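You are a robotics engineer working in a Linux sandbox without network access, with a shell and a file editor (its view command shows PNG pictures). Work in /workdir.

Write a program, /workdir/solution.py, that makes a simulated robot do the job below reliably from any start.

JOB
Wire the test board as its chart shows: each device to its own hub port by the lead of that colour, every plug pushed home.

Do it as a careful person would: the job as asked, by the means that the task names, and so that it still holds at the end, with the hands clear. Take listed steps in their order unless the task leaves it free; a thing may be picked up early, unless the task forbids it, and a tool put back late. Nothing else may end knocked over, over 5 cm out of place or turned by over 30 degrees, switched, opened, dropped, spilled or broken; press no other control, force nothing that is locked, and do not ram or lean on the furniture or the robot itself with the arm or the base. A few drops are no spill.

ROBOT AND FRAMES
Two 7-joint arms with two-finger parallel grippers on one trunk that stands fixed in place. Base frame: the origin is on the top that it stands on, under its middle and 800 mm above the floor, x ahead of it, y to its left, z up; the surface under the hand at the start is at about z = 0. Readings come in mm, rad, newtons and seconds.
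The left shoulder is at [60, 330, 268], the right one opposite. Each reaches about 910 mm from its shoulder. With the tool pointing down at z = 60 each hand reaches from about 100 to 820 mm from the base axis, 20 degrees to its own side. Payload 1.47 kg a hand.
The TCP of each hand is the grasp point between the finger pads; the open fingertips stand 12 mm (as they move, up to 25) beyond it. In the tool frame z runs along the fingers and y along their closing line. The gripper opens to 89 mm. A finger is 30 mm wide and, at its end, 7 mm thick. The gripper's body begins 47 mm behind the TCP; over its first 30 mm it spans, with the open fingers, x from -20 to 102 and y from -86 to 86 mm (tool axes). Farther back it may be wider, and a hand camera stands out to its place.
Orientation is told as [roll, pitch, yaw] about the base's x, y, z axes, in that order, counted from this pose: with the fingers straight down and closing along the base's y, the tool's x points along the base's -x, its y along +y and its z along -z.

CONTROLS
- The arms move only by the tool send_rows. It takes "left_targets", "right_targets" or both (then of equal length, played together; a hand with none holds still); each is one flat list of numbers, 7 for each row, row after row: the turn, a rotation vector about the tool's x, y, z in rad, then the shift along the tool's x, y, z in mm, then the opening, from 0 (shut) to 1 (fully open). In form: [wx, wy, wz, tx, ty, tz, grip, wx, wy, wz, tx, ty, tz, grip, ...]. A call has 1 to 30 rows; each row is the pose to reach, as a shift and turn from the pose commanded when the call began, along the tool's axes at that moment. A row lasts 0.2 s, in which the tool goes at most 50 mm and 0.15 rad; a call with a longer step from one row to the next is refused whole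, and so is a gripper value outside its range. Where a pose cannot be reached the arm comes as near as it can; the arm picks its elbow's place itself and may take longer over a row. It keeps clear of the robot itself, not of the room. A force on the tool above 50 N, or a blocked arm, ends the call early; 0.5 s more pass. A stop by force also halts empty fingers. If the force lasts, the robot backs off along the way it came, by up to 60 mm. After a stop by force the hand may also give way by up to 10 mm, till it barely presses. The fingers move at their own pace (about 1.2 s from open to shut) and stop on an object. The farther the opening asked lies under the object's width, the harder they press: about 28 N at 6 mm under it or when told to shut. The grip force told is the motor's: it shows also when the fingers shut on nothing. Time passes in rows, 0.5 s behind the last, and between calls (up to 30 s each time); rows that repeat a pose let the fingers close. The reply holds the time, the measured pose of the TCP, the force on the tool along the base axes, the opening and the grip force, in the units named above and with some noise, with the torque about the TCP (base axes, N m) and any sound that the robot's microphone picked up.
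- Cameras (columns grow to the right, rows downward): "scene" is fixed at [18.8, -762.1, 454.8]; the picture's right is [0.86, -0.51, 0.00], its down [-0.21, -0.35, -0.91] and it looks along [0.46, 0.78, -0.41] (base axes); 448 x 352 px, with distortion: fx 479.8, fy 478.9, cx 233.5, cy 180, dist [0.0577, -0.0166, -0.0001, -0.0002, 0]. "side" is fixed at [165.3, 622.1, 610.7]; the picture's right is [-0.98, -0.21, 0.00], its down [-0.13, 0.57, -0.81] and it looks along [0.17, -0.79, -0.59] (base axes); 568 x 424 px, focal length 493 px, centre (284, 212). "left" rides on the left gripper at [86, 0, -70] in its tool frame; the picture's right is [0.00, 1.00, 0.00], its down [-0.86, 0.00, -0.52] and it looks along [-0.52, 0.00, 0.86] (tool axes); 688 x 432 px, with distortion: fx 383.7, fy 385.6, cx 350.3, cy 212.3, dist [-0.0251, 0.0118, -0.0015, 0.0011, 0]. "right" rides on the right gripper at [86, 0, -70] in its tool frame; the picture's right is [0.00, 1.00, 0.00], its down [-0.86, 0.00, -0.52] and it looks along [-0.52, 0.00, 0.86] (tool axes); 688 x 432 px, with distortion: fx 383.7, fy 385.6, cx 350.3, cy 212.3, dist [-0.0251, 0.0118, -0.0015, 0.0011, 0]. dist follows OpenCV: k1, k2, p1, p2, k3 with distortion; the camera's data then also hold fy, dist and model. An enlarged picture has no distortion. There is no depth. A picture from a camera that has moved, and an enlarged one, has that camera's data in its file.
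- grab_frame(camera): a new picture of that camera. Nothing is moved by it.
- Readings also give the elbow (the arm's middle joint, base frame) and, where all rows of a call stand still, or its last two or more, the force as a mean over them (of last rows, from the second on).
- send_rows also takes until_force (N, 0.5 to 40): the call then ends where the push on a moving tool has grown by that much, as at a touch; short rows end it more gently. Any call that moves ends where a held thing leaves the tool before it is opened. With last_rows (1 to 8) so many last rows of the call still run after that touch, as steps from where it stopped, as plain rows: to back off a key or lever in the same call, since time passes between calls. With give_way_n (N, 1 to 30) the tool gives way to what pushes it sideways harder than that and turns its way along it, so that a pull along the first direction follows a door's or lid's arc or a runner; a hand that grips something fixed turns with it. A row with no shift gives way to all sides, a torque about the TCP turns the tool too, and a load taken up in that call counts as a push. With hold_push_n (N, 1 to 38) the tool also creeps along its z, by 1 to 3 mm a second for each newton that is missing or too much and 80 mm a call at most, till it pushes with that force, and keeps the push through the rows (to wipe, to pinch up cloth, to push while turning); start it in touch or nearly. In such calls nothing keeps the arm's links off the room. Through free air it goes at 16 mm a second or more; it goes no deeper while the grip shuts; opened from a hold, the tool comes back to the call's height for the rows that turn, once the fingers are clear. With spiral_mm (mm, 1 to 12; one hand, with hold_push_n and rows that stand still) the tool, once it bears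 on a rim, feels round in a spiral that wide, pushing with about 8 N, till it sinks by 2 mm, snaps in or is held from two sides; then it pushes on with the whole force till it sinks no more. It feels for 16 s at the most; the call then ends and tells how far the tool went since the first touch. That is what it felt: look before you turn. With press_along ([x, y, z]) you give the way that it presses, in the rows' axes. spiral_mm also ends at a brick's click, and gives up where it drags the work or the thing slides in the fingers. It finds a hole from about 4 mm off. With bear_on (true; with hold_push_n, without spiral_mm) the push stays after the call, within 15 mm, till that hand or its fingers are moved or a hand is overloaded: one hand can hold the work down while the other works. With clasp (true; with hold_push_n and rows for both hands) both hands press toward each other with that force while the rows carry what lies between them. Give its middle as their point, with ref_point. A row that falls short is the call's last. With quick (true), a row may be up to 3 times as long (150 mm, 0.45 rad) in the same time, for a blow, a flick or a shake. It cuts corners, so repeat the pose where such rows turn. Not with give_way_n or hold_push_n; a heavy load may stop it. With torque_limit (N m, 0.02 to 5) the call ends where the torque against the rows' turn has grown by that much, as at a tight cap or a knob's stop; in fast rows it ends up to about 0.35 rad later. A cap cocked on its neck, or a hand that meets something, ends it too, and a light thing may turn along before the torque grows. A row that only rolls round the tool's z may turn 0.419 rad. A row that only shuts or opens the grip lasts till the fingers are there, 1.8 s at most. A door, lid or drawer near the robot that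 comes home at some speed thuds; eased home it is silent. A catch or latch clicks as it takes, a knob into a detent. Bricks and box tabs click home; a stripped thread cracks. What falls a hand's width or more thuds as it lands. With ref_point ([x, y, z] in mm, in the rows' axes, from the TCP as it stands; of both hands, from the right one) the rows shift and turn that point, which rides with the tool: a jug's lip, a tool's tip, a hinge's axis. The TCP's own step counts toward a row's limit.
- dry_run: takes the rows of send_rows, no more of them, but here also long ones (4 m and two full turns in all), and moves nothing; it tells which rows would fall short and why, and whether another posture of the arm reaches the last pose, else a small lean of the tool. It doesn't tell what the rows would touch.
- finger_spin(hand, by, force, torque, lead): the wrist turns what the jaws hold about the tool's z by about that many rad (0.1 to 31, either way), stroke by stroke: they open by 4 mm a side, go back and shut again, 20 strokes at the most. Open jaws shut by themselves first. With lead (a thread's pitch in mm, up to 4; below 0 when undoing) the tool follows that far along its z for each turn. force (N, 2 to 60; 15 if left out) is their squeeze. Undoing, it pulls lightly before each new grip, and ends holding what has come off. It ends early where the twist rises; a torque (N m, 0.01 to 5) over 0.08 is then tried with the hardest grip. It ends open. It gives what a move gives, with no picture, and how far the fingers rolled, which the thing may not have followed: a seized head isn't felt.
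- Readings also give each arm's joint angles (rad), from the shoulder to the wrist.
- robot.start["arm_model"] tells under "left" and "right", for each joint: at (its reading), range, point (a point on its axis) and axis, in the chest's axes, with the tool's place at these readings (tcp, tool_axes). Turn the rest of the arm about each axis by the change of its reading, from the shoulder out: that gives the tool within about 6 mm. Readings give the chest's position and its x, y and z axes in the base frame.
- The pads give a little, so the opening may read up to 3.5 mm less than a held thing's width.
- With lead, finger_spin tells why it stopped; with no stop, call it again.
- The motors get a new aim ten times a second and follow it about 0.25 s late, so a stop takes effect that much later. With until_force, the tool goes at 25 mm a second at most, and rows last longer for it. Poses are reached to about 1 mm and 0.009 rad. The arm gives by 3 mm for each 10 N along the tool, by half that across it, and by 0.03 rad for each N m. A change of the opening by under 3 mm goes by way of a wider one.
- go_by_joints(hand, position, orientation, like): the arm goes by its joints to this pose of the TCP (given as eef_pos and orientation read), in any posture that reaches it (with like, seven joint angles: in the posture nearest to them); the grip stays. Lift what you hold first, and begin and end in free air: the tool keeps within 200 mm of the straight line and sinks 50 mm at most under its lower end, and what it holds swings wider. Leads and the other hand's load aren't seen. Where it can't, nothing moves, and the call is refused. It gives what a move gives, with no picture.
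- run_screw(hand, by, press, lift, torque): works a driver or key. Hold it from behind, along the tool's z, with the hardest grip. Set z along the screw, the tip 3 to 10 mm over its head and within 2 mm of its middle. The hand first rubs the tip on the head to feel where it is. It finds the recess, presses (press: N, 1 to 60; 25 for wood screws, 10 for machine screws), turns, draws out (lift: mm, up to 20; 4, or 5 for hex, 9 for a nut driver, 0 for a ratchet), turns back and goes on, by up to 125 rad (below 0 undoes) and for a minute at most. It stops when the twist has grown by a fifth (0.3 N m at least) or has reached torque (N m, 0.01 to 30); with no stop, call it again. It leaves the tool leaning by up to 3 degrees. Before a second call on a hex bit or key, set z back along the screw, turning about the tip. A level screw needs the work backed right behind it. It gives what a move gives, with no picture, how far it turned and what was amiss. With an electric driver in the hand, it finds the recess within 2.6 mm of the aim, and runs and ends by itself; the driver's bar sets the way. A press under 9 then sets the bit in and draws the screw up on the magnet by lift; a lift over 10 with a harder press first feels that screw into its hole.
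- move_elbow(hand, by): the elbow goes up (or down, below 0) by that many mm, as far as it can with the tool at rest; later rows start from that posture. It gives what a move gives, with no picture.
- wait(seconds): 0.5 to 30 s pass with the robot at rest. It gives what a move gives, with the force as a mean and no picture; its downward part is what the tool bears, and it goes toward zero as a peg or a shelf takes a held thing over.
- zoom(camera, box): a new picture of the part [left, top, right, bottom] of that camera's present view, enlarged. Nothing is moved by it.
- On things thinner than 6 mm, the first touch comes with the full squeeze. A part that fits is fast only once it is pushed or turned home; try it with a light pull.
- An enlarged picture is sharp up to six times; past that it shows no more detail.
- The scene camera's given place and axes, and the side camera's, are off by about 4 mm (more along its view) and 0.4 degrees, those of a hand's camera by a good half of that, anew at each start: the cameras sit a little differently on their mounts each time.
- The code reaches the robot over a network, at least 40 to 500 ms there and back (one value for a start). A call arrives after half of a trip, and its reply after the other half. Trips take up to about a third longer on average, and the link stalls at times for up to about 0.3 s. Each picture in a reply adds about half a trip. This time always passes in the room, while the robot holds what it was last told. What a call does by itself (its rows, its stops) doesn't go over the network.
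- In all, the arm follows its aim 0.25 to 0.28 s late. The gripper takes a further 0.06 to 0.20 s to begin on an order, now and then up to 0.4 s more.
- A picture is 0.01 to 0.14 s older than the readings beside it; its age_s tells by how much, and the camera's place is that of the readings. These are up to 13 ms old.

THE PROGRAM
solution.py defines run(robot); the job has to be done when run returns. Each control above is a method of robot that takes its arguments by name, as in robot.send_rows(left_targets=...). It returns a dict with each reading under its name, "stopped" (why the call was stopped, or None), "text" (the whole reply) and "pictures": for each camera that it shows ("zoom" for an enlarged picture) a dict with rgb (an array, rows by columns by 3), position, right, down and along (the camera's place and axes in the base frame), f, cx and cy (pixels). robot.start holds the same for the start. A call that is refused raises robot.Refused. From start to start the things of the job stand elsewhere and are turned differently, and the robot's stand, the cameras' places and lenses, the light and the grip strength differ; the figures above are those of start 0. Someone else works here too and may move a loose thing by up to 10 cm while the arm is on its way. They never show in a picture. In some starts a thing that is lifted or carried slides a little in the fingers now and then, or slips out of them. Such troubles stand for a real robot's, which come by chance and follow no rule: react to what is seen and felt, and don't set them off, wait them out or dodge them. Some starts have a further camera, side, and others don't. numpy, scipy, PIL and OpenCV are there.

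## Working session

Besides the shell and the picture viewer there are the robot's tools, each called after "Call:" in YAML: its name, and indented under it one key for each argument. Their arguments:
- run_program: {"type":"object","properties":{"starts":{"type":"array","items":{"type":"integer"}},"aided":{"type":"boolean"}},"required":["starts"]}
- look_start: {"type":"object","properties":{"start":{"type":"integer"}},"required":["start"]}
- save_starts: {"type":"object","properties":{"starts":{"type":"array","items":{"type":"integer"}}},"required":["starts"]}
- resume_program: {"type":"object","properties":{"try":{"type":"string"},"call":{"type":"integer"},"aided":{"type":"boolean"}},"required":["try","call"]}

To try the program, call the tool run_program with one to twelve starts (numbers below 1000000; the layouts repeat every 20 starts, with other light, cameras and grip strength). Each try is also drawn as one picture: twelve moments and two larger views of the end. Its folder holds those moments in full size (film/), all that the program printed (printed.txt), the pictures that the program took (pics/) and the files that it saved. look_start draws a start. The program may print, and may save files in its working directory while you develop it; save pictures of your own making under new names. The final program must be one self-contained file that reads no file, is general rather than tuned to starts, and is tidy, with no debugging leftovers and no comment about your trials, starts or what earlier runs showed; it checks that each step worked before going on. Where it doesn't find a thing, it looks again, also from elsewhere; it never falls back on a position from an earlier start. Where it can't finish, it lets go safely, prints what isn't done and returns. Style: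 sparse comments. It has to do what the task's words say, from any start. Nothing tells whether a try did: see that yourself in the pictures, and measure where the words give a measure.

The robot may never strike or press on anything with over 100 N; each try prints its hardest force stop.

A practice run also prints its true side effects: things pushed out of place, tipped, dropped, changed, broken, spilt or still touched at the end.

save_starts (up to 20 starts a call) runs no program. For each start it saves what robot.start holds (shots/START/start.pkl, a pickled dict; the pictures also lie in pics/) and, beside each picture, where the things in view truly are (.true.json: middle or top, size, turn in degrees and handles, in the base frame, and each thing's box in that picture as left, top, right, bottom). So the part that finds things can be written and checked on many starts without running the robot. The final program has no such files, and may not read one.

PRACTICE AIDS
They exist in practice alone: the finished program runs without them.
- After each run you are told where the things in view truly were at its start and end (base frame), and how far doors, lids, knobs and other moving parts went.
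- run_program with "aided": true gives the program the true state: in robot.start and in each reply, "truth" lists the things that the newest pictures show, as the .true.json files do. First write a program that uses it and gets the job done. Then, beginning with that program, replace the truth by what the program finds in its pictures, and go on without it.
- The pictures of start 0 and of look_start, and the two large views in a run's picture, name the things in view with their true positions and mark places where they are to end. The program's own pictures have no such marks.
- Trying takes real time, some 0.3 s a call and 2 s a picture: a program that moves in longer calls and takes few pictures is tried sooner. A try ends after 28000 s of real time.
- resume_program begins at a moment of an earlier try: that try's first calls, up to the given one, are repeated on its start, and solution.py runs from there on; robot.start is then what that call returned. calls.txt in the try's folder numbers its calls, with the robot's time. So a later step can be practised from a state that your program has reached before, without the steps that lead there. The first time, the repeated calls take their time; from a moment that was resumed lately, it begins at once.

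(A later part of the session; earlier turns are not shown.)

```bash
cd /workdir; for s in 403 422; do grep -B4 -A3 '^seated' runs/025_start$s/log.txt | grep -v "until_force': 4" | cut -c1-175 | head -64; done
```

```text
   mv 198.5 r [ 416.6 -286.8   64.1] rpy [0. 0. 0.] err [ 0.   0.7 -0. ] [-2.  1. -0.] F [-0.1 -0.2 -0.2] w 14.0  
   mv 200.7 r [ 430.6 -286.8   64.1] rpy [-0.    0.    0.01] err [-3.   1.5 -0.8] [ 1.  3. -5.] F [-5.7  3.4  3.2] w 14.0 {'until_force': 10.0} 
   mv 203.1 r [ 445.6 -286.8   64.1] rpy [-0.01  0.03  0.  ] err [-10.3   1.7  -1.2] [ 7. 26. -2.] F [-23.8  -0.5  13.3] w 14.0 {'until_force': 25.0} ['heard: snap']
seated snap [ 0.73  1.72 -1.2 ]
   mv 204.1 r [ 435.3 -285.1   62.9] rpy [-0.01  0.    0.  ] err [-0.7  0.  -0.7] [ 5.  2. -0.] F [-2.4 -0.4  2.7] w 14.0  
   mv 205.8 r [ 435.3 -285.1   62.9] rpy [-0.01  0.    0.  ] err [-0.6  0.  -1.7] [ 5. -0. -0.] F [0.8 1.1 0.4] w 23.9  
   mv 207.7 r [ 429.  -285.1  132. ] rpy [-0. -0.  0.] err [-1.3 -0.1  1.1] [ 1. -2. -0.] F [1.1 0.5 0.1] w 23.9  
--
   mv 239.6 r [ 416.2 -118.7   64.3] rpy [-0.    0.    0.01] err [-0.2  0.4 -0.5] [ 1. -0. -2.] F [-0.6  0.6 -0.4] w 14.1  
   mv 242.0 r [ 430.2 -118.7   64.3] rpy [-0.    0.01  0.  ] err [-2.6  1.4  0.3] [ 2.  7. -2.] F [-5.2  0.4  0.5] w 14.1 {'until_force': 10.0} 
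   mv 244.4 r [ 445.2 -118.7   64.3] rpy [-0.    0.02  0.01] err [-10.9   1.5  -0.3] [ 3. 23. -5.] F [-22.2   2.1   7.8] w 14.1 {'until_force': 25.0} ['heard: snap']
seated snap [ 0.14  1.45 -0.3 ]
   mv 245.4 r [ 434.3 -117.2   64. ] rpy [0.   0.01 0.  ] err [-0.4  0.1 -0.5] [ 0.  5. -0.] F [ 0.6  3.6 -3.2] w 14.1  
   mv 247.2 r [ 434.3 -117.2   64. ] rpy [0.   0.01 0.  ] err [-0.4  0.  -0.5] [ 0.  5. -0.] F [1.5 0.9 0.2] w 23.9  
   mv 249.0 r [ 428.1 -117.2  133.8] rpy [0. 0. 0.] err [ 0.4 -1.6 -0.3] [-2.  1. -0.] F [-0.6  0.8  0.5] w 23.9  
--
   mv 330.6 r [ 416.9 -201.7   64. ] rpy [0. 0. 0.] err [-0.5 -0.9 -0.5] [ 0. -0. -0.] F [-0.2  0.3  0.1] w 13.7  
   mv 333.1 r [ 430.9 -201.7   64. ] rpy [0.   0.01 0.  ] err [-2.3  1.6 -0.7] [ 0.  9. -1.] F [-3.7  0.3 -3.5] w 13.7 {'until_force': 10.0} 
   mv 335.8 r [ 445.9 -201.7   64. ] rpy [0.   0.01 0.  ] err [-9.8  1.4 -0.4] [-4. 14. -2.] F [ 1.2  3.5 -4.9] w 13.7 {'until_force': 25.0} ['heard: snap', "stopped in row 8 
seated snap [ 1.2   1.39 -0.36]
   mv 336.8 r [ 436.1 -200.3   63.6] rpy [0.   0.01 0.01] err [-0.2  0.  -0.1] [ 4. -7. -3.] F [ 3.3  3.7 -7.8] w 13.7  
   mv 338.4 r [ 436.1 -200.3   63.6] rpy [0.   0.01 0.01] err [-0.2  0.  -0.2] [ 4. -7. -3.] F [ 0.  -0.2  0.1] w 24.0  
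   mv 340.2 r [ 430.  -200.3  133.5] rpy [ 0. -0. -0.] err [-0.   0.1  1. ] [ -1. -13.   6.] F [-0.3 -0.2 -0.2] w 24.0  
--
   mv 371.7 r [416.6  -4.6  64.7] rpy [0. 0. 0.] err [-0.6  0.3 -0.6] [ 1.  1. -0.] F [1.3 0.8 0.1] w 14.0  
   mv 374.2 r [430.6  -4.6  64.7] rpy [0.   0.01 0.01] err [-3.   0.8 -0.6] [-2.  9. -5.] F [-5.2  3.1 -1.2] w 14.0 {'until_force': 10.0} 
   mv 376.6 r [445.6  -4.6  64.7] rpy [-0.01  0.02  0.01] err [-10.8   1.4  -0.3] [ 5. 21. -7.] F [-19.2  -2.2   7. ] w 14.0 {'until_force': 25.0} ['heard: snap']
seated snap [ 0.18  1.42 -0.25]
   mv 377.6 r [434.8  -3.2  64.4] rpy [0.   0.01 0.  ] err [-0.5 -0.1 -0.4] [-2.  5. -1.] F [ 1.4  1.9 -2. ] w 14.0  
   mv 379.0 r [434.8  -3.2  64.4] rpy [ 0.01 -0.    0.  ] err [-0.5 -0.1  0.7] [-5. -3. -2.] F [-0.2  0.2  0.6] w 23.9  
   mv 380.8 r [428.6  -3.2 134.8] rpy [ 0.01 -0.    0.  ] err [-0.2  0.   0.9] [-3. -1. -1.] F [ 0.2 -0.4 -0.3] w 23.9  
--
   mv 464.6 r [416.5 -80.6  64.8] rpy [0. 0. 0.] err [-0.3  0.4  1.4] [-2.  1. -1.] F [ 0.1  0.5 -0.2] w 14.1  
   mv 467.1 r [430.5 -80.6  64.8] rpy [-0.  0.  0.] err [-1.9  1.2 -1.1] [ 2.  1. -2.] F [-4.1  3.4 -0.6] w 14.1 {'until_force': 10.0} 
   mv 469.5 r [445.5 -80.6  64.8] rpy [-0.01  0.02  0.  ] err [-9.9  1.4 -0.7] [ 5. 19. -3.] F [-20.9   1.4   6.6] w 14.1 {'until_force': 25.0} ['heard: snap']
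seated snap [ 1.12  1.44 -0.74]
   mv 470.5 r [435.6 -79.2  64.1] rpy [-0.  0. -0.] err [-0.6  0.  -0.5] [3. 0. 2.] F [-3.3  0.5  0. ] w 14.1  
   mv 471.7 r [435.6 -79.2  64.1] rpy [-0.  0. -0.] err [ 0.7 -0.4 -0.4] [3. 0. 2.] F [-0.2 -0.1  0.4] w 24.1  
   mv 473.5 r [430.  -79.4 133.9] rpy [-0.  0. -0.] err [-1.3 -0.2 -1.8] [0. 0. 3.] F [0.3 0.3 0.2] w 24.1  
--
   mv 506.2 r [417.5  78.5  63.8] rpy [0. 0. 0.] err [ 0.2 -0.6 -1.2] [ 0.  1. -0.] F [ 1.  -0.2  0.1] w 14.1  
   mv 508.4 r [431.5  78.5  63.8] rpy [-0.    0.01  0.01] err [-3.8  1.   0.1] [ 4.  9. -5.] F [-3.3  2.3 -3.3] w 14.1 {'until_force': 10.0} 
   mv 510.8 r [446.5  78.5  63.8] rpy [-0.01  0.02  0.01] err [-11.6   1.5   0.3] [11. 19. -5.] F [-18.   -5.6   2.6] w 14.1 {'until_force': 25.0} ['heard: snap']
seated snap [-0.6  1.5  0.3]
   mv 511.8 r [434.9  80.   64.1] rpy [-0.01  0.01  0.  ] err [-0.3 -0.1 -0.3] [ 5.  7. -0.] F [-1.4  1.1 -5.5] w 14.1  
   mv 514.1 r [434.9  80.   64.1] rpy [-0.01  0.01  0.  ] err [ 0.   0.  -0.2] [ 5.  9. -0.] F [ 0.   0.4 -0.5] w 23.8  
   mv 515.9 r [428.9  80.  134. ] rpy [-0.  0.  0.] err [-1.6  0.2  2.1] [-0. -5. -0.] F [-0.5 -1.1  0.1] w 23.8  
--
   mv 615.2 r [416.9 -42.6  64.8] rpy [-0. -0.  0.] err [0.  0.7 0. ] [ 1. -2. -0.] F [-0.3 -0.6 -0.7] w 13.8  
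   mv 617.6 r [430.9 -42.6  64.8] rpy [0.   0.01 0.  ] err [-3.4  0.4 -2. ] [ 0. 10. -3.] F [-4.9  1.8 -2.3] w 13.8 {'until_force': 10.0} 
   mv 620.1 r [445.9 -42.6  64.8] rpy [-0.01  0.03  0.01] err [-10.9   1.3  -2.1] [ 5. 26. -9.] F [-19.6  -2.5   5.3] w 13.8 {'until_force': 25.0} ['heard: snap']
seated snap [ 0.1   1.32 -2.08]
   mv 621.1 r [435.  -41.3  62.7] rpy [0.   0.01 0.  ] err [-0.5  0.  -0.4] [-3.  7. -4.] F [-1.8  1.6 -1.9] w 13.8  
   mv 622.4 r [435.  -41.3  62.7] rpy [0.   0.01 0.  ] err [ 0.3 -0.5 -0.1] [-3.  7. -4.] F [ 0.   0.3 -0.1] w 23.8  
   mv 624.2 r [429.2 -41.5 132.6] rpy [0.   0.01 0.  ] err [-1.2 -1.6 -0.6] [-1.  2. -2.] F [-0.2 -0.4  0.2] w 23.8  
--
   mv 655.0 r [416.9 163.4  64. ] rpy [ 0. -0.  0.] err [-0.   0.3  1.3] [-1. -1. -2.] F [ 0.3 -0.5 -0.5] w 14.1  
   mv 657.4 r [430.9 163.4  64. ] rpy [ 0.  0. -0.] err [-2.6  1.5 -0.7] [-0.  2.  4.] F [-6.1 -1.3  2.9] w 14.1 {'until_force': 10.0} 
   mv 659.8 r [445.9 163.4  64. ] rpy [-0.01  0.02  0.  ] err [-11.5   1.7  -0.1] [ 7. 16. -0.] F [-18.3  -5.6   6.3] w 14.1 {'until_force': 25.0} ['heard: snap']
seated snap [-0.51  1.68 -0.13]
   mv 660.8 r [434.4 165.1  63.9] rpy [-0.    0.   -0.01] err [-0.3  0.  -0.3] [2. 2. 5.] F [-3.  -0.8  1.4] w 14.1  
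   mv 662.2 r [434.4 165.1  63.9] rpy [-0.    0.   -0.01] err [-0.2  0.6 -0.6] [2. 2. 5.] F [ 0.1  0.  -0.5] w 24.2  
   mv 664.1 r [428.3 165.4 133.6] rpy [-0.    0.   -0.01] err [ 0.1 -0.1 -1.3] [1. 1. 2.] F [-0.1  0.  -0.1] w 24.2  
   mv 177.7 r [ 417.  -285.9   64.3] rpy [0. 0. 0.] err [ 0.4  0.2 -0.6] [-1.  0. -0.] F [ 0.1 -0.7 -0.4] w 14.0  
   mv 179.7 r [ 431.  -285.9   64.3] rpy [0.   0.01 0.  ] err [-3.2  0.3 -0.8] [-3.  7. -4.] F [-3.6  1.1 -0.4] w 14.0 {'until_force': 10.0} 
   mv 182.0 r [ 446.  -285.9   64.3] rpy [0.   0.03 0.  ] err [-8.8  0.6 -1.3] [-2. 28. -3.] F [-18.6   2.5   7. ] w 14.0 {'until_force': 25.0} ['heard: snap']
seated snap [ 2.17  0.58 -1.32]
   mv 182.8 r [ 437.2 -285.3   63. ] rpy [0. 0. 0.] err [-0.5  0.  -0.5] [-4.  3. -2.] F [ 2.9  1.6 -6.4] w 14.0  
   mv 184.5 r [ 437.2 -285.3   63. ] rpy [0.   0.01 0.  ] err [-0.4 -0.1 -0.5] [-4.  5. -2.] F [ 1.1 -0.3  0.2] w 23.9  
   mv 186.1 r [ 431.  -285.3  132.8] rpy [-0. -0.  0.] err [-1.2 -0.8  0.7] [ 5. -7.  1.] F [ 0.2  0.3 -0.1] w 23.9  
--
   mv 214.9 r [ 418.5 -117.7   63.5] rpy [ 0.01 -0.    0.  ] err [ 0.  -0.1 -0.3] [-4. -1. -0.] F [ 0.2  0.8 -0.1] w 13.9  
   mv 216.9 r [ 432.5 -117.7   63.5] rpy [-0.    0.01  0.  ] err [-2.6  0.3 -1. ] [ 2.  6. -3.] F [-5.8  0.1  0.8] w 13.9 {'until_force': 10.0} 
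   mv 219.2 r [ 447.5 -117.7   63.5] rpy [-0.01  0.03  0.01] err [-9.4  0.8 -1.3] [ 5. 25. -5.] F [-18.9  -0.7   6.8] w 13.9 {'until_force': 25.0} ['heard: snap']
seated snap [ 1.6   0.81 -1.26]
   mv 220.0 r [ 438.1 -116.9   62.2] rpy [-0.    0.01  0.01] err [-0.5 -0.3 -0.3] [ 2.  5. -5.] F [ 1.5  2.  -3.4] w 13.9  
   mv 221.7 r [ 438.1 -116.9   62.2] rpy [-0.    0.01  0.01] err [-0.4 -0.3 -0.3] [ 1.  7. -5.] F [-0.1  1.   0.5] w 24.0  
   mv 223.3 r [ 431.9 -117.   132. ] rpy [-0.01  0.    0.01] err [0.5 0.4 0.6] [ 7. -2. -3.] F [-0.2  0.   0.3] w 24.0  
--
   mv 298.4 r [ 417.6 -200.6   65. ] rpy [-0. -0.  0.] err [ 0.9 -0.5  0.3] [ 1. -1. -0.] F [ 0.2  0.  -0.9] w 14.0  
   mv 300.4 r [ 431.6 -200.6   65. ] rpy [0. 0. 0.] err [-1.7  0.5  0.2] [ 0.  3. -3.] F [-5.4  0.1  2.4] w 14.0 {'until_force': 10.0} 
   mv 302.7 r [ 446.6 -200.6   65. ] rpy [0.   0.02 0.01] err [-8.2  0.4 -1.2] [ 0. 24. -5.] F [-18.8   1.2   9.3] w 14.0 {'until_force': 25.0} ['heard: snap']
seated snap [ 2.85  0.42 -1.23]
   mv 303.5 r [ 438.4 -200.2   63.8] rpy [0. 0. 0.] err [-0.5 -0.1 -0.7] [ 0. -0. -2.] F [ 2.6  0.8 -2.5] w 14.0  
   mv 304.7 r [ 438.4 -200.2   63.8] rpy [0. 0. 0.] err [-0.9  0.1  0.4] [-2.  0. -2.] F [0.1 0.7 0.1] w 23.8  
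   mv 306.4 r [ 432.  -200.1  134. ] rpy [ 0. -0.  0.] err [-0.2 -1.2 -0.9] [-1. -2. -1.] F [-0.1  0.6  0.3] w 23.8  
--
   mv 335.5 r [417.9  -3.7  62.8] rpy [-0.  0.  0.] err [-0.4 -0.7 -0.3] [ 2. -0. -0.] F [-0.2  0.5  0.3] w 14.0  
   mv 337.8 r [431.9  -3.7  62.8] rpy [0. 0. 0.] err [-3.2  0.5 -0.5] [-4.  3. -0.] F [-4.1 -2.9 -0.4] w 14.0 {'until_force': 10.0} 
   mv 340.0 r [446.9  -3.7  62.8] rpy [-0.    0.02  0.  ] err [-10.    0.7  -0.9] [ 3. 21. -3.] F [-19.6  -7.    5.1] w 14.0 {'until_force': 25.0} ['heard: snap']
seated snap [ 1.01  0.68 -0.85]
   mv 340.8 r [436.9  -3.   61.9] rpy [0.01 0.   0.  ] err [-0.4 -0.2 -0.3] [-5.  4. -0.] F [-1.8 -0.2 -2.5] w 14.0  
   mv 342.1 r [436.9  -3.   61.9] rpy [0.01 0.   0.  ] err [ 0.6 -0.1  0.6] [-5.  4. -2.] F [-0.1 -0.3 -0.1] w 23.8  
   mv 343.7 r [431.2  -3.  132.2] rpy [0.01 0.   0.  ] err [ 0.2 -0.4 -0.6] [-5. -2.  1.] F [ 0.  -1.   0.4] w 23.8  
--
   mv 425.8 r [417.8 -79.7  64.6] rpy [ 0. -0.  0.] err [-1.1 -0.1 -0.4] [-2.  0. -2.] F [ 0.1  0.1 -0.3] w 13.9  
   mv 428.0 r [431.8 -79.7  64.6] rpy [-0.01  0.01  0.  ] err [-2.   0.8  0.2] [ 7.  7. -0.] F [-5.4  1.9  1.5] w 13.9 {'until_force': 10.0} 
   mv 430.2 r [446.8 -79.7  64.6] rpy [-0.01  0.03  0.  ] err [-9.3  0.8 -1. ] [12. 25. -3.] F [-18.5  -1.3   6.3] w 13.9 {'until_force': 25.0} ['heard: snap']
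seated snap [ 1.69  0.81 -1.02]
   mv 431.1 r [437.5 -78.9  63.6] rpy [-0.01  0.01 -0.  ] err [-0.5 -0.1 -0.3] [7. 7. 1.] F [-2.3  0.3  0.5] w 13.9  
   mv 432.3 r [437.2 -79.   63.4] rpy [-0.01  0.   -0.  ] err [ 1.1 -0.  -0.1] [ 1. -2.  1.] F [-0.4 -0.6  0.5] w 24.2  
   mv 433.9 r [431.8 -79.  133.4] rpy [-0.01  0.   -0.  ] err [-0.5 -0.6  0.4] [1. 1. 1.] F [0.4 0.2 0.2] w 24.2  
--
   mv 464.2 r [418.5  79.4  63.2] rpy [-0.    0.    0.01] err [ 0.4 -0.2 -0.3] [ 1.  1. -3.] F [ 0.9 -1.1  0.7] w 13.9  
   mv 466.3 r [432.5  79.4  63.2] rpy [-0.  0.  0.] err [-3.6  0.5 -0.1] [ 2.  4. -2.] F [-4.7 -0.6  0.5] w 13.9 {'until_force': 10.0} 
   mv 468.5 r [447.5  79.4  63.2] rpy [-0.01  0.02  0.01] err [-11.8   0.6   0.3] [10. 19. -5.] F [-19.9  -7.1   5. ] w 13.9 {'until_force': 25.0} ['heard: snap']
seated snap [-0.78  0.58  0.33]
   mv 469.4 r [435.7  80.   63.5] rpy [-0.  0.  0.] err [-0.7 -0.1 -0.3] [ 2. -0. -0.] F [-1.1  0.1 -2.3] w 13.9  
   mv 470.4 r [435.4  80.   63.4] rpy [-0.  0.  0.] err [0.4 0.2 0.4] [ 1. -0. -0.] F [-0.6 -0.3 -0.1] w 23.9  
   mv 472.0 r [429.6  80.1 133.5] rpy [ 0. -0. -0.] err [-1.1 -1.7 -0.1] [-3. -2.  1.] F [-0.6 -1.  -0.5] w 23.9  
--
   mv 566.1 r [417.9 -41.7  64. ] rpy [-0.   -0.01  0.  ] err [ 0.1 -0.4 -0.1] [ 1. -3. -0.] F [ 0.1 -0.1 -0.9] w 14.0  
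   mv 568.2 r [431.9 -41.7  64. ] rpy [0.   0.01 0.  ] err [-2.4  0.5 -0.6] [ 0.  9. -2.] F [-5.4 -0.1  1.5] w 14.0 {'until_force': 10.0} 
   mv 570.5 r [446.9 -41.7  64. ] rpy [-0.    0.03  0.01] err [-10.1   0.7  -0.9] [ 3. 26. -5.] F [-18.9  -1.7   6.1] w 14.0 {'until_force': 25.0} ['heard: snap']
seated snap [ 0.86  0.7  -0.88]
   mv 571.3 r [436.8 -41.   63.1] rpy [0.   0.01 0.  ] err [-0.5 -0.2 -0.4] [-4.  7. -1.] F [-1.8  0.3  0.3] w 14.0  
   mv 572.6 r [436.6 -41.1  62.9] rpy [0.   0.01 0.  ] err [ 0.1  0.  -0. ] [-2.  3.  0.] F [0.1 0.8 0.2] w 23.9  
   mv 574.2 r [430.6 -41.1 132.9] rpy [0.   0.01 0.  ] err [ 0.3  0.8 -0.2] [-0. -0.  0.] F [ 0.8  0.  -0.7] w 23.9  
--
   mv 602.9 r [417.9 164.3  63.7] rpy [ 0.01 -0.   -0.  ] err [0.1 0.3 0.3] [-2. -1.  1.] F [ 0.1 -1.   0.2] w 13.9  
   mv 604.9 r [431.9 164.3  63.7] rpy [0.   0.01 0.  ] err [-2.6  0.5 -0.3] [-2.  5. -0.] F [-5.2 -1.7  3.3] w 13.9 {'until_force': 10.0} 
   mv 607.1 r [446.9 164.3  63.7] rpy [-0.01  0.02  0.  ] err [-10.9   0.9  -0.6] [ 9. 19. -3.] F [-17.4  -6.8   6.2] w 13.9 {'until_force': 25.0} ['heard: snap']
seated snap [ 0.07  0.91 -0.64]
   mv 608.0 r [436.  165.2  63.1] rpy [-0.  0.  0.] err [-0.4 -0.2 -0.3] [ 2.  4. -0.] F [-2.4 -1.1 -0.2] w 13.9  
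   mv 609.2 r [435.8 165.1  63. ] rpy [-0.  0.  0.] err [ 0.8 -0.1 -0.2] [ 1.  2. -0.] F [ 0.  -0.5 -0.3] w 24.0  
   mv 610.9 r [430.2 165.1 132.9] rpy [-0.  0.  0.] err [ 0.5 -0.9 -1.1] [ 1.  1. -0.] F [-0.1 -1.1  0.8] w 24.0  
```

```bash
cd /workdir; python3 - <<'E'
import glob,re,numpy as np
R=[];n=0
for d in sorted(glob.glob('runs/0[12][0-9]_*')):
    try: L=open(d+'/log.txt').read().splitlines()
    except: continue
    for i,l in enumerate(L):
        n+=l.startswith('seated')
        if 'spiral_mm' in l and "until_force': 10.0" in L[i-2]:
            err=[float(v) for v in re.search(r'err \[(.*?)\]',L[i-2])[1].split()]
            went=re.search(r'first touch: \[(.*?)\]',l)
            R.append((round(4-err[0],1),err[1:],went and went[1],'snap' in l,'passed its limit' in l,d[5:]))
print(n,len(R))
for r in sorted(R,key=lambda r:r[0]): print(*r)
E
```

```text
560 70
4.8 [0.6, -0.3] 5.3, 0.2, -0.1 True False 014_start127
5.1 [-0.3, -0.6] 6.1, -0.9, 0.7 True False 010_start1
5.2 [0.3, -0.2] 5.2, -0.6, 0.7 True False 017_start214
5.5 [-0.2, -0.5] 5.8, -2.7, 2.2 True False 025_start430
5.6 [0.4, -0.4] 5.7, 0.4, 1.0 True False 014_start127
5.6 [-0.8, -0.7] 7.3, -0.3, 0.9 True False 020_start2340
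5.8 [0.4, 0.4] 9.7, 0.3, -0.9 True True 025_start416
6.0 [-0.2, 1.8] 6.7, -0.7, 0.4 True False 014_start138
6.0 [0.4, -0.2] 5.5, -0.2, 0.8 True False 017_start218
6.2 [-0.0, -0.0] 6.9, -0.5, 0.9 True False 020_start317
6.3 [-0.1, -0.2] 3.5, -0.3, 0.5 False False 025_start417
6.4 [-0.9, -0.6] 6.7, 0.0, 0.8 True False 020_start2340
6.5 [0.2, -0.4] 5.7, -0.9, 0.9 True False 017_start218
6.5 [-0.9, -0.6] 7.6, -0.5, 1.3 True False 020_start2100
6.7 [0.3, -0.4] 6.2, 0.3, 0.7 True False 014_start136
6.9 [0.5, -0.4] 6.9, 0.8, 1.5 True False 021_start313
7.0 [0.2, 0.2] 6.8, 0.3, 0.7 True False 010_start3
7.0 [0.6, -0.6] 6.8, -0.2, 1.8 True False 017_start217
7.1 [-0.9, -0.9] 6.8, 0.5, 1.0 True False 010_start19
7.1 [-0.2, 0.2] 7.2, 0.1, 1.7 True False 013_start112
7.2 [-0.3, -0.2] 7.1, -0.6, 1.4 True False 013_start104
7.3 [-0.6, -1.0] 7.8, -0.4, 1.3 True False 010_start19
7.3 [-0.7, -2.7] 7.8, -0.3, 2.2 True False 020_start309
7.4 [-0.2, -0.9] 8.1, -0.5, 1.5 True False 013_start102
7.4 [-1.1, -1.0] 7.6, 0.4, 1.5 True False 014_start123
7.4 [-1.3, -1.2] 7.8, 0.8, 1.2 True False 017_start205
7.5 [-1.7, -0.1] 7.4, -0.9, 1.5 True False 018_start220
7.8 [-0.6, -1.1] 7.2, 0.4, 1.1 True False 010_start1
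7.8 [-1.0, -1.2] 7.1, -0.1, 1.1 True False 010_start19
7.8 [-0.2, -0.2] 7.3, -0.6, 0.8 True False 013_start102
7.8 [-0.3, -0.1] 7.1, 0.6, 1.4 True False 020_start303
8.0 [0.1, -1.2] 7.8, 1.1, 1.7 True False 010_start14
8.0 [0.3, -0.6] 7.3, 0.4, 0.8 True False 025_start439
8.2 [-0.1, -0.5] 7.8, 0.2, 1.2 True False 013_start119
8.2 [-0.6, -0.7] 4.9, -0.1, 0.7 True False 014_start134
8.2 [0.0, -1.2] 7.4, 0.3, 1.3 True False 020_start316
8.3 [0.7, 0.1] 6.5, -0.8, 3.4 False False 017_start214
8.3 [0.3, -0.2] 6.8, 0.5, 1.2 True False 020_start318
8.4 [-0.4, -0.5] 7.9, 1.1, 1.8 True False 013_start110
8.4 [0.1, -0.7] 7.6, -0.1, -1.0 True True 014_start136
8.4 [0.2, -0.4] 7.6, 0.1, 1.4 True False 025_start418
8.5 [0.5, 0.2] 7.6, 0.1, 1.2 True False 010_start16
8.5 [-0.2, -0.5] 7.0, -3.7, -1.6 False False 018_start235
8.5 [-1.0, -0.0] 7.1, 0.3, 0.8 True False 020_start309
8.5 [1.0, -0.4] 6.7, -0.2, 1.0 True False 025_start413
8.6 [0.1, -0.1] 7.3, 0.5, 1.1 True False 013_start113
8.7 [-0.2, -0.2] 7.7, 0.4, 1.0 True False 010_start13
8.7 [-0.3, -0.0] 7.6, -0.1, 1.0 True False 013_start100
8.7 [0.5, -0.8] 7.5, 0.5, 1.1 True False 014_start129
8.7 [0.5, -0.7] 6.9, -0.1, 1.3 True False 017_start218
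8.7 [-0.1, 0.2] 8.9, -1.0, 1.8 True False 018_start235
8.8 [0.2, -0.2] 7.6, 0.1, 1.1 True False 013_start119
8.8 [0.7, -0.3] 6.8, -0.2, 0.3 True False 020_start313
8.9 [0.5, -0.7] 7.3, 0.2, 1.1 True False 014_start136
8.9 [-0.5, -0.2] 7.3, 0.3, 1.1 True False 020_start2360
9.0 [-1.0, 0.3] 7.3, -1.4, 0.7 True False 018_start220
9.0 [-1.1, 1.2] 8.4, -0.1, 2.2 True False 018_start220
9.2 [-0.6, 1.0] 7.7, 0.2, 1.2 True False 020_start2100
9.3 [0.4, -1.7] 5.3, 2.4, -0.8 True False 010_start18
9.3 [-1.1, -0.3] 7.9, 1.5, 1.1 True False 014_start123
9.3 [-0.0, -0.4] 6.4, -0.7, 0.5 True False 022_start317
9.7 [0.4, -0.3] 7.3, 0.4, 1.1 True False 017_start217
9.7 [0.1, 0.0] 7.5, 1.8, 0.9 True False 017_start218
10.0 [0.6, -0.8] 7.3, 0.5, 1.1 True False 010_start3
10.0 [-0.8, -0.4] 5.7, 1.2, 7.3 False False 017_start217
10.0 [-1.2, -0.4] 7.1, 1.4, 1.6 True False 018_start235
10.5 [-0.3, -0.5] 4.8, -1.1, 10.3 False False 017_start218
10.5 [0.4, -0.6] 9.7, 0.6, 3.0 True False 018_start228
10.7 [-0.4, -1.9] 6.7, -0.3, 0.1 False False 018_start220
11.0 [-0.1, 0.2] 9.9, 3.2, 4.6 True False 018_start220
```

```bash
cd /workdir; ls; wc -l src/*; cat src/f_job.py
```

```text
dev
pics
runs
shots
solution.py
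src
start0
v
  146 src/a_head.py
  163 src/b_board.py
  301 src/c_table.py
  111 src/d_hand.py
  188 src/e_plan.py
  335 src/f_job.py
 1244 total


class Job:
    def __init__(self, robot):
        self.robot, self.hand = robot, Hand(robot, "right")
        self.board = self.chart = self.table = None
        self.latched, self.pressed = set(), set()
        self.misses, self.moved_aside, self.drawn_out = [], collections.Counter(), collections.Counter()

    def get_ready(self):
        left = Hand(self.robot, "left")
        left.follow([(np.r_[min(left.at[0], 380), left.at[1], 390], left.axes), (LEFT_PARKED, tool_axes())])
        self.hand.move(np.r_[RIGHT_HOME[0], np.clip(self.hand.at[1], -400, -150), RIGHT_HOME[2]], tool_axes())
        if abs(self.hand.joints[-1] - RIGHT_POSTURE[-1]) > np.pi:
            self.hand.take_posture(RIGHT_POSTURE)

    def find_board(self):
        """Finds the sockets and calibrates the hand's camera on them; gives the views that it took."""
        hand = self.hand
        for x, y, z in ((180, -80, 330), (170, 30, 380), (200, -170, 390), (150, -60, 430)):
            views = [hand.look(np.array([x, y, z], float), np.array([x + 275, y, USUAL_SOCKET_HEIGHT]))]
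            sockets = find_socket_row(views[0])
            if len(sockets) < 2 * len(COLOURS):
                continue
            board = Board(sockets)
            for gap, side, z, toward, lift in BOARD_STATIONS:
                views.append(hand.look(board.point(gap, side, z), board.point(0, toward, USUAL_SOCKET_HEIGHT), lift))
            for _ in range(2):
                sockets, mount, counts, miss = adjust(views, sockets, hand.mount)
                hand.mount = mount if miss < 1 else hand.mount
            DEBUG("board", sockets, mount, counts, miss)
            if counts.min() >= 3 and miss < .5:
                self.board = Board(sockets)
                return [view.remounted(mount) for view in views]
        raise Trouble("the board's sockets weren't found")

    def learn_chart(self, face_views):
        board = self.board
        for gap, side, z in ((255, 0, 370), (290, 40, 390), (225, -30, 340), (255, 70, 330)):
            view = self.hand.look(board.point(gap, side, z), board.point(-95, side / 2, 240), .15)
            try:
                self.chart = read_chart(view, face_views, board.sockets)
                return
            except Trouble as trouble:
                reason = trouble
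        raise reason

    def survey(self, attempt):
        """Looks at the table from three places, which differ from attempt to attempt."""
        hand, board = self.hand, self.board
        back, aside = SURVEY_SHIFTS[attempt % len(SURVEY_SHIFTS)]
        looks, seated = [], {}
        for gap, side, pitch in SURVEY_STATIONS[::1 if board.side(hand.at) < 0 else -1]:
            station = board.point(gap + back, side + aside, 370)
            hand.move(station, tool_axes(0., pitch, board.yaw), opening=FULL_OPENING, rest=1)
            looks.append(ColourView(hand.picture(), hand.width))
            if side == 0 and (abs(hand.joints[2]) > .6 or abs(hand.joints[0] - RIGHT_POSTURE[0]) > .8):
                hand.take_posture(RIGHT_POSTURE)
        # A plug that has popped may stand out too little to be seen, so all of them are in doubt.
        if hand.popped:
            self.latched.clear()
            hand.popped = False
        for colour, pair in self.chart.items():
            for socket in pair:
                home = board.home(colour, socket)
                plug = fit_plug(looks, home, flat=False)
                along, aside, above = home.axes @ (plug.at - home.at)
                DEBUG("seat?", colour, socket, round(plug.match, 2), np.array([along, aside, above]))
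                in_place = -11 < along < 5 and abs(aside) < 4 and abs(above) < 7
                if in_place and plug.match > (0 if socket in self.latched else .4):
                    seated[socket] = plug
                if socket not in seated or along + above / 2 < (-4.5 if socket in self.pressed else -2.6):
                    self.latched.discard(socket)
        self.table = Table(looks, board, seated)
        DEBUG("table", self.table)

    def missed(self, plug):
        return sum(other.colour == plug.colour and level_distance(other.at, plug.at) < 15 for other in self.misses)

    def in_reach(self, ways, attempt):
        """The first of these grasps that the hand reaches, or None; each attempt begins with another."""
        first = attempt % max(len(ways), 1)
        return next((grasp for grasp in ways[first:] + ways[:first]
                     if self.hand.reaches([(grasp.above + 60 * UP, grasp.axes), (grasp.at, grasp.axes)])), None)

    def choose(self, plugs, tolerance):
        """The grasp for the handiest of these plugs, or None."""
        def bother(plug):
            side = self.board.side(plug.at)
            return (2 * self.missed(plug) + (plug.at[2] > HALF_WIDTH) + self.board.spanned(self.table.arcs, plug.at, 10)
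                    + (-abs(side) / 20 if self.table.snares(plug.colour) else side / 500))

        for plug in sorted(plugs, key=bother):
            if self.missed(plug) < 2 + tolerance // 20:
                grasp = self.in_reach(grasps(self.table, plug, tolerance), self.missed(plug))
                if grasp:
                    return grasp
        return None

    def guarded(self, path, step=20., limit=4.):
        """Goes along the path unless something is in the way or holds the lead back."""
        if not self.hand.follow(path, step, until_force=limit) and np.linalg.norm(self.hand.at - path[-1][0]) > 3.5:
            self.latched.clear()
            raise Mishap("the hand was stopped")

    def holds(self, plug):
        return -2.5 < self.hand.width - plug.width < 1.3

    def look_closely(self, plug):
        close = fit_plug([ColourView(self.hand.picture(), self.hand.width)], plug)
        DEBUG("close", plug, close)
        if close.match < .25 or np.linalg.norm(close.at - plug.at) > 6:
            raise Mishap("the plug isn't where it was seen")
        return close if plug.at[2] < 30 else Plug(plug.colour, close.at, plug.yaw, match=close.match)

    def take(self, grasp):
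        hand, plug = self.hand, grasp.plug
        DEBUG("take", type(plug).__name__, grasp.at, round(grasp.yaw, 2), grasp.offset[0], round(grasp.opening, 1))
        self.misses.append(plug)
        approach = [(grasp.above + 60 * UP, grasp.axes), (grasp.above, grasp.axes)]
        if not hand.follow(approach, opening=grasp.opening, rest=2):
            raise Mishap("the plug is out of reach")
        made = grasp if plug.behind else grasp.of(self.look_closely(plug))
        hand.move(made.at + 50 * UP, made.axes)
        self.guarded([(made.at + 12 * UP, made.axes)], step=5., limit=3.)
        hand.trust_reading()
        self.guarded([(made.at, made.axes)], step=4., limit=3.)
        hand.grip(0.)
        if not self.holds(plug):
            hand.grip(grasp.opening)
            raise Mishap("the plug isn't held")
        grasp.offset += np.array([heading(made.yaw), np.zeros(3), UP]) @ (hand.at - made.at)
        # A plug that is propped up on something fits the flat shape badly.
        grasp.tilted = made.plug.match < .55
        return grasp

    def let_go(self):
        hand = self.hand
        hand.move(hand.at, opening=hand.opening)
        hand.grip(max(hand.opening, 24.))
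        back = self.board.inward * (self.board.gap(hand.at) < 30)
        hand.follow([(hand.aim - 3 * back, hand.aim_axes), (hand.aim - 6 * back + 70 * UP, hand.aim_axes)], step=20.)

    def raised(self):
        """The hand's pose lifted over the seated plugs and clear of the devices."""
        hand = self.hand
        at = hand.aim + max(CARRY - hand.aim[2], 0.) * UP
        return at - max(0., 50 - self.board.gap(at)) * self.board.inward, hand.aim_axes

    def lay_down(self, grasp, place):
        """Sets what is held down at that place, or where the hand is if something holds it back."""
        hand = self.hand
        at, axes = grasp.holding(place)
        if not hand.follow([self.raised(), (at + 60 * UP, axes)], step=20., until_force=7.):
            self.latched.clear()
            at, axes = drawn_back(self.raised()[0], self.board.yaw, 0, at[2]), tool_axes(yaw=hand.yaw)
        for _ in range(3):
            if hand.move(at + UP, axes, step=8., until_force=3.) or hand.at[2] < at[2] + 20:
                break
        self.let_go()

    def short_of(self, home):
        return (home - self.hand.at) @ self.board.inward

    def entered(self, home):
        return self.hand.snapped or self.short_of(home) < 5

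    def push(self, home):
        hand, inward = self.hand, self.board.inward
        hand.move(hand.aim + ((home - hand.aim) @ inward + OVERTRAVEL) * inward, step=2., until_force=25.)

    def push_home(self, home, axes):
        """Pushes the held plug into the socket before it, feeling for the hole if need be; tells whether it went in."""
        hand, inward = self.hand, self.board.inward
        hand.snapped = False
        if hand.move(home - 4 * inward, axes, step=2., until_force=10.) or self.entered(home):
            self.push(home)
        if not self.entered(home):
            hand.move(hand.at - 2 * inward, axes)
            hand.move(hand.aim, rest=2, hold_push_n=15, spiral_mm=5, press_along=[-1, 0, 0])
            if hand.snapped or self.short_of(home) < 7:
                self.push(home)
        DEBUG("seated", "snap" * hand.snapped, hand.at - home)
        return self.entered(home)

    def plug_in(self, grasp, socket):
        hand, inward = self.hand, self.board.inward
        home, axes = grasp.holding(self.board.home(grasp.plug.colour, socket))
        over = np.r_[(home - 30 * inward)[:2], CARRY]
        self.guarded([self.raised(), (over, axes), (home - 24 * inward, axes)], step=12.)
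        hand.move(home - 18 * inward, step=3., rest=1)
        hand.trust_reading()
        if not self.holds(grasp.plug):
            raise Mishap("the plug was lost")
        if not self.push_home(home, axes):
            hand.move(hand.at - 15 * inward, step=4.)
            raise Mishap("the plug didn't find its socket")
        self.let_go()
        self.pressed.discard(socket)
        if hand.snapped:
            self.latched.add(socket)

    def seated_grasp(self, socket):
        seen = self.table.seated[socket]
        home = self.board.home(seen.colour, socket)
        along = min((seen.at - home.at) @ home.axes[0] + 1, 0)
        return Grasp(Plug(seen.colour, home.point(along), home.yaw), along=-7., slack=9.)

    def press(self, socket):
        """Takes a plug that stands in its socket and pushes it till it stops."""
        grasp = self.take(self.seated_grasp(socket))
        home, _ = grasp.holding(self.board.home(grasp.plug.colour, socket))
        self.push(home)
        DEBUG("pressed", socket, self.hand.at - home)
        if self.short_of(home) < 2.5:
            self.latched.add(socket)
            self.pressed.add(socket)
        self.let_go()

    def connect(self, grasp, sockets):
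        """Takes the plug to one of the sockets; where it is to be a lead's first, the lead is lifted and laid anew."""
        table, board, hand = self.table, self.board, self.hand
        plug, near, socket = grasp.plug, grasp.plug.at, sockets[0]
        self.take(grasp)
        try:
            if plug.at[2] > 30 and board.gap(plug.at) < 30:
                hand.move(hand.aim - 22 * board.inward, step=2., until_force=20.)
            if grasp.tilted and self.drawn_out[plug.colour] < 2:
                self.drawn_out[plug.colour] += 1
                raise Mishap("the plug has to be laid flat first")
            if len(sockets) > 1:
                socket, place = landing(table, plug, sockets)
                DEBUG("landing", socket, place.at, round(place.yaw, 2))
                self.guarded(lifting_path(table, grasp, hand.tips))
                self.guarded(laying_path(board, hand.tips, place))
                table.plugs = [other for other in table.plugs if other.colour != plug.colour] + [place]
                near = board.sockets[socket] - 90 * board.inward
            self.plug_in(grasp, socket)
        except (Mishap, self.robot.Refused):
            if hand.width > CABLE_RADIUS:
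                self.lay_down(grasp, resting_place(table, plug, near))
            raise

    def move_aside(self, order):
        """Lays a plug of a later lead out of the way, if wiring the first would bury it."""
        table, board = self.table, self.board
        for i, colour in enumerate(order[1:], 1):
            arcs = table.arcs + [self.chart[other] for other in order[:i]]
            places = np.array([plug.at for plug in table.loose[colour]])
            in_the_way = board.spanned([self.chart[order[0]]], places, ARC_MARGIN).any()
            if not in_the_way or board.spanned(table.arcs, places, 0).any() or self.moved_aside[colour] > 3:
                continue
            for plug, spot in ways_out(table, colour, arcs)[:1]:
                easy = level_distance(plug.at, spot) < LEAD_LENGTH / 2 and not table.entangles(plug, spot)
                grasp = easy and self.choose([plug], TOLERANCES[1])
                if grasp:
                    DEBUG("STEP aside", colour, plug.at, spot)
                    self.moved_aside[colour] += 1
                    self.lay_down(self.take(grasp), resting_place(table, plug, spot, thrift=1.))
                    return True
        return False

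    def draw_out(self, colour, tolerance):
        """Lays a plug that can't be taken for wiring on a free place, by whatever hold there is."""
        attempt = self.drawn_out[colour]
        grasp = attempt < 5 and self.in_reach(makeshift_grasps(self.table, colour, tolerance), attempt ** 2)
        if grasp:
            DEBUG("STEP draw", colour, grasp.plug.at, round(grasp.offset[0]), grasp.reversed)
            self.drawn_out[colour] += 1
            near = grasp.plug.point(grasp.plug.behind)
            self.lay_down(self.take(grasp), resting_place(self.table, grasp.plug, near))
        return bool(grasp)

    def begin_anew(self, colour):
        """Pulls a lead's one seated plug, to lay the other anew."""
        for socket, plug in self.table.seated.items():
            if plug.colour == colour and self.missed(plug) < 2:
                DEBUG("STEP unplug", socket)
                self.connect(self.seated_grasp(socket), self.chart[colour])
                return True
        return False

    def advance(self, patient):
        """Does the next step, if it sees one; while `patient`, only the one that it likes best."""
        table = self.table
        empty = {colour: [socket for socket in self.chart[colour] if socket not in table.seated] for colour in COLOURS}
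        plans = {colour: [colour] for colour in COLOURS if len(empty[colour]) == 1}
        for order in filter(None, lead_orders(table, self.chart)):
            plans.setdefault(order[0], order)
        options = [(tolerance, *plan) for tolerance in TOLERANCES for plan in plans.items()]
        for tolerance, colour, order in options[:1] if patient else options:
            grasp = self.choose(table.loose[colour], tolerance)
            DEBUG("STEP", "first" if len(empty[colour]) == 2 else "second", tuple(order), grasp.plug.at if grasp else None)
            if grasp and not self.move_aside(order):
                self.connect(grasp, empty[colour])
            if grasp or not patient and (self.draw_out(colour, tolerance) or self.begin_anew(colour)):
                return True
        doubtful = set(table.seated) - self.latched
        if not doubtful or patient and any(empty.values()):
            return False
        DEBUG("STEP press", min(doubtful))
        self.press(min(doubtful, key=lambda socket: self.missed(table.seated[socket])))
        return True

    def wire(self):
        idle = 0
        for _ in range(60):
            self.survey(idle)
            if len(self.latched) == len(self.board.sockets):
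                return
            try:
                idle = 0 if self.advance(patient=idle == 0) else idle + 1
            except (Mishap, self.robot.Refused) as mishap:
                DEBUG("MISHAP", mishap)
                self.let_go()
            if idle > len(SURVEY_SHIFTS):
                raise Trouble("no plug that is left can be taken")
        raise Trouble("too many attempts failed")

    def undone(self):
        if not self.chart:
            return "no lead is wired"
        colours = [colour for colour, pair in self.chart.items() if not set(pair) <= self.latched]
        return "not wired for certain: " + ", ".join(colours)


def run(robot):
    job = Job(robot)
    try:
        job.get_ready()
        job.learn_chart(job.find_board())
        job.wire()
        print("All four leads are wired as the chart shows, every plug pushed home.")
    except (Trouble, robot.Refused) as trouble:
        print(f"Stopped, {trouble}; {job.undone()}.")
```

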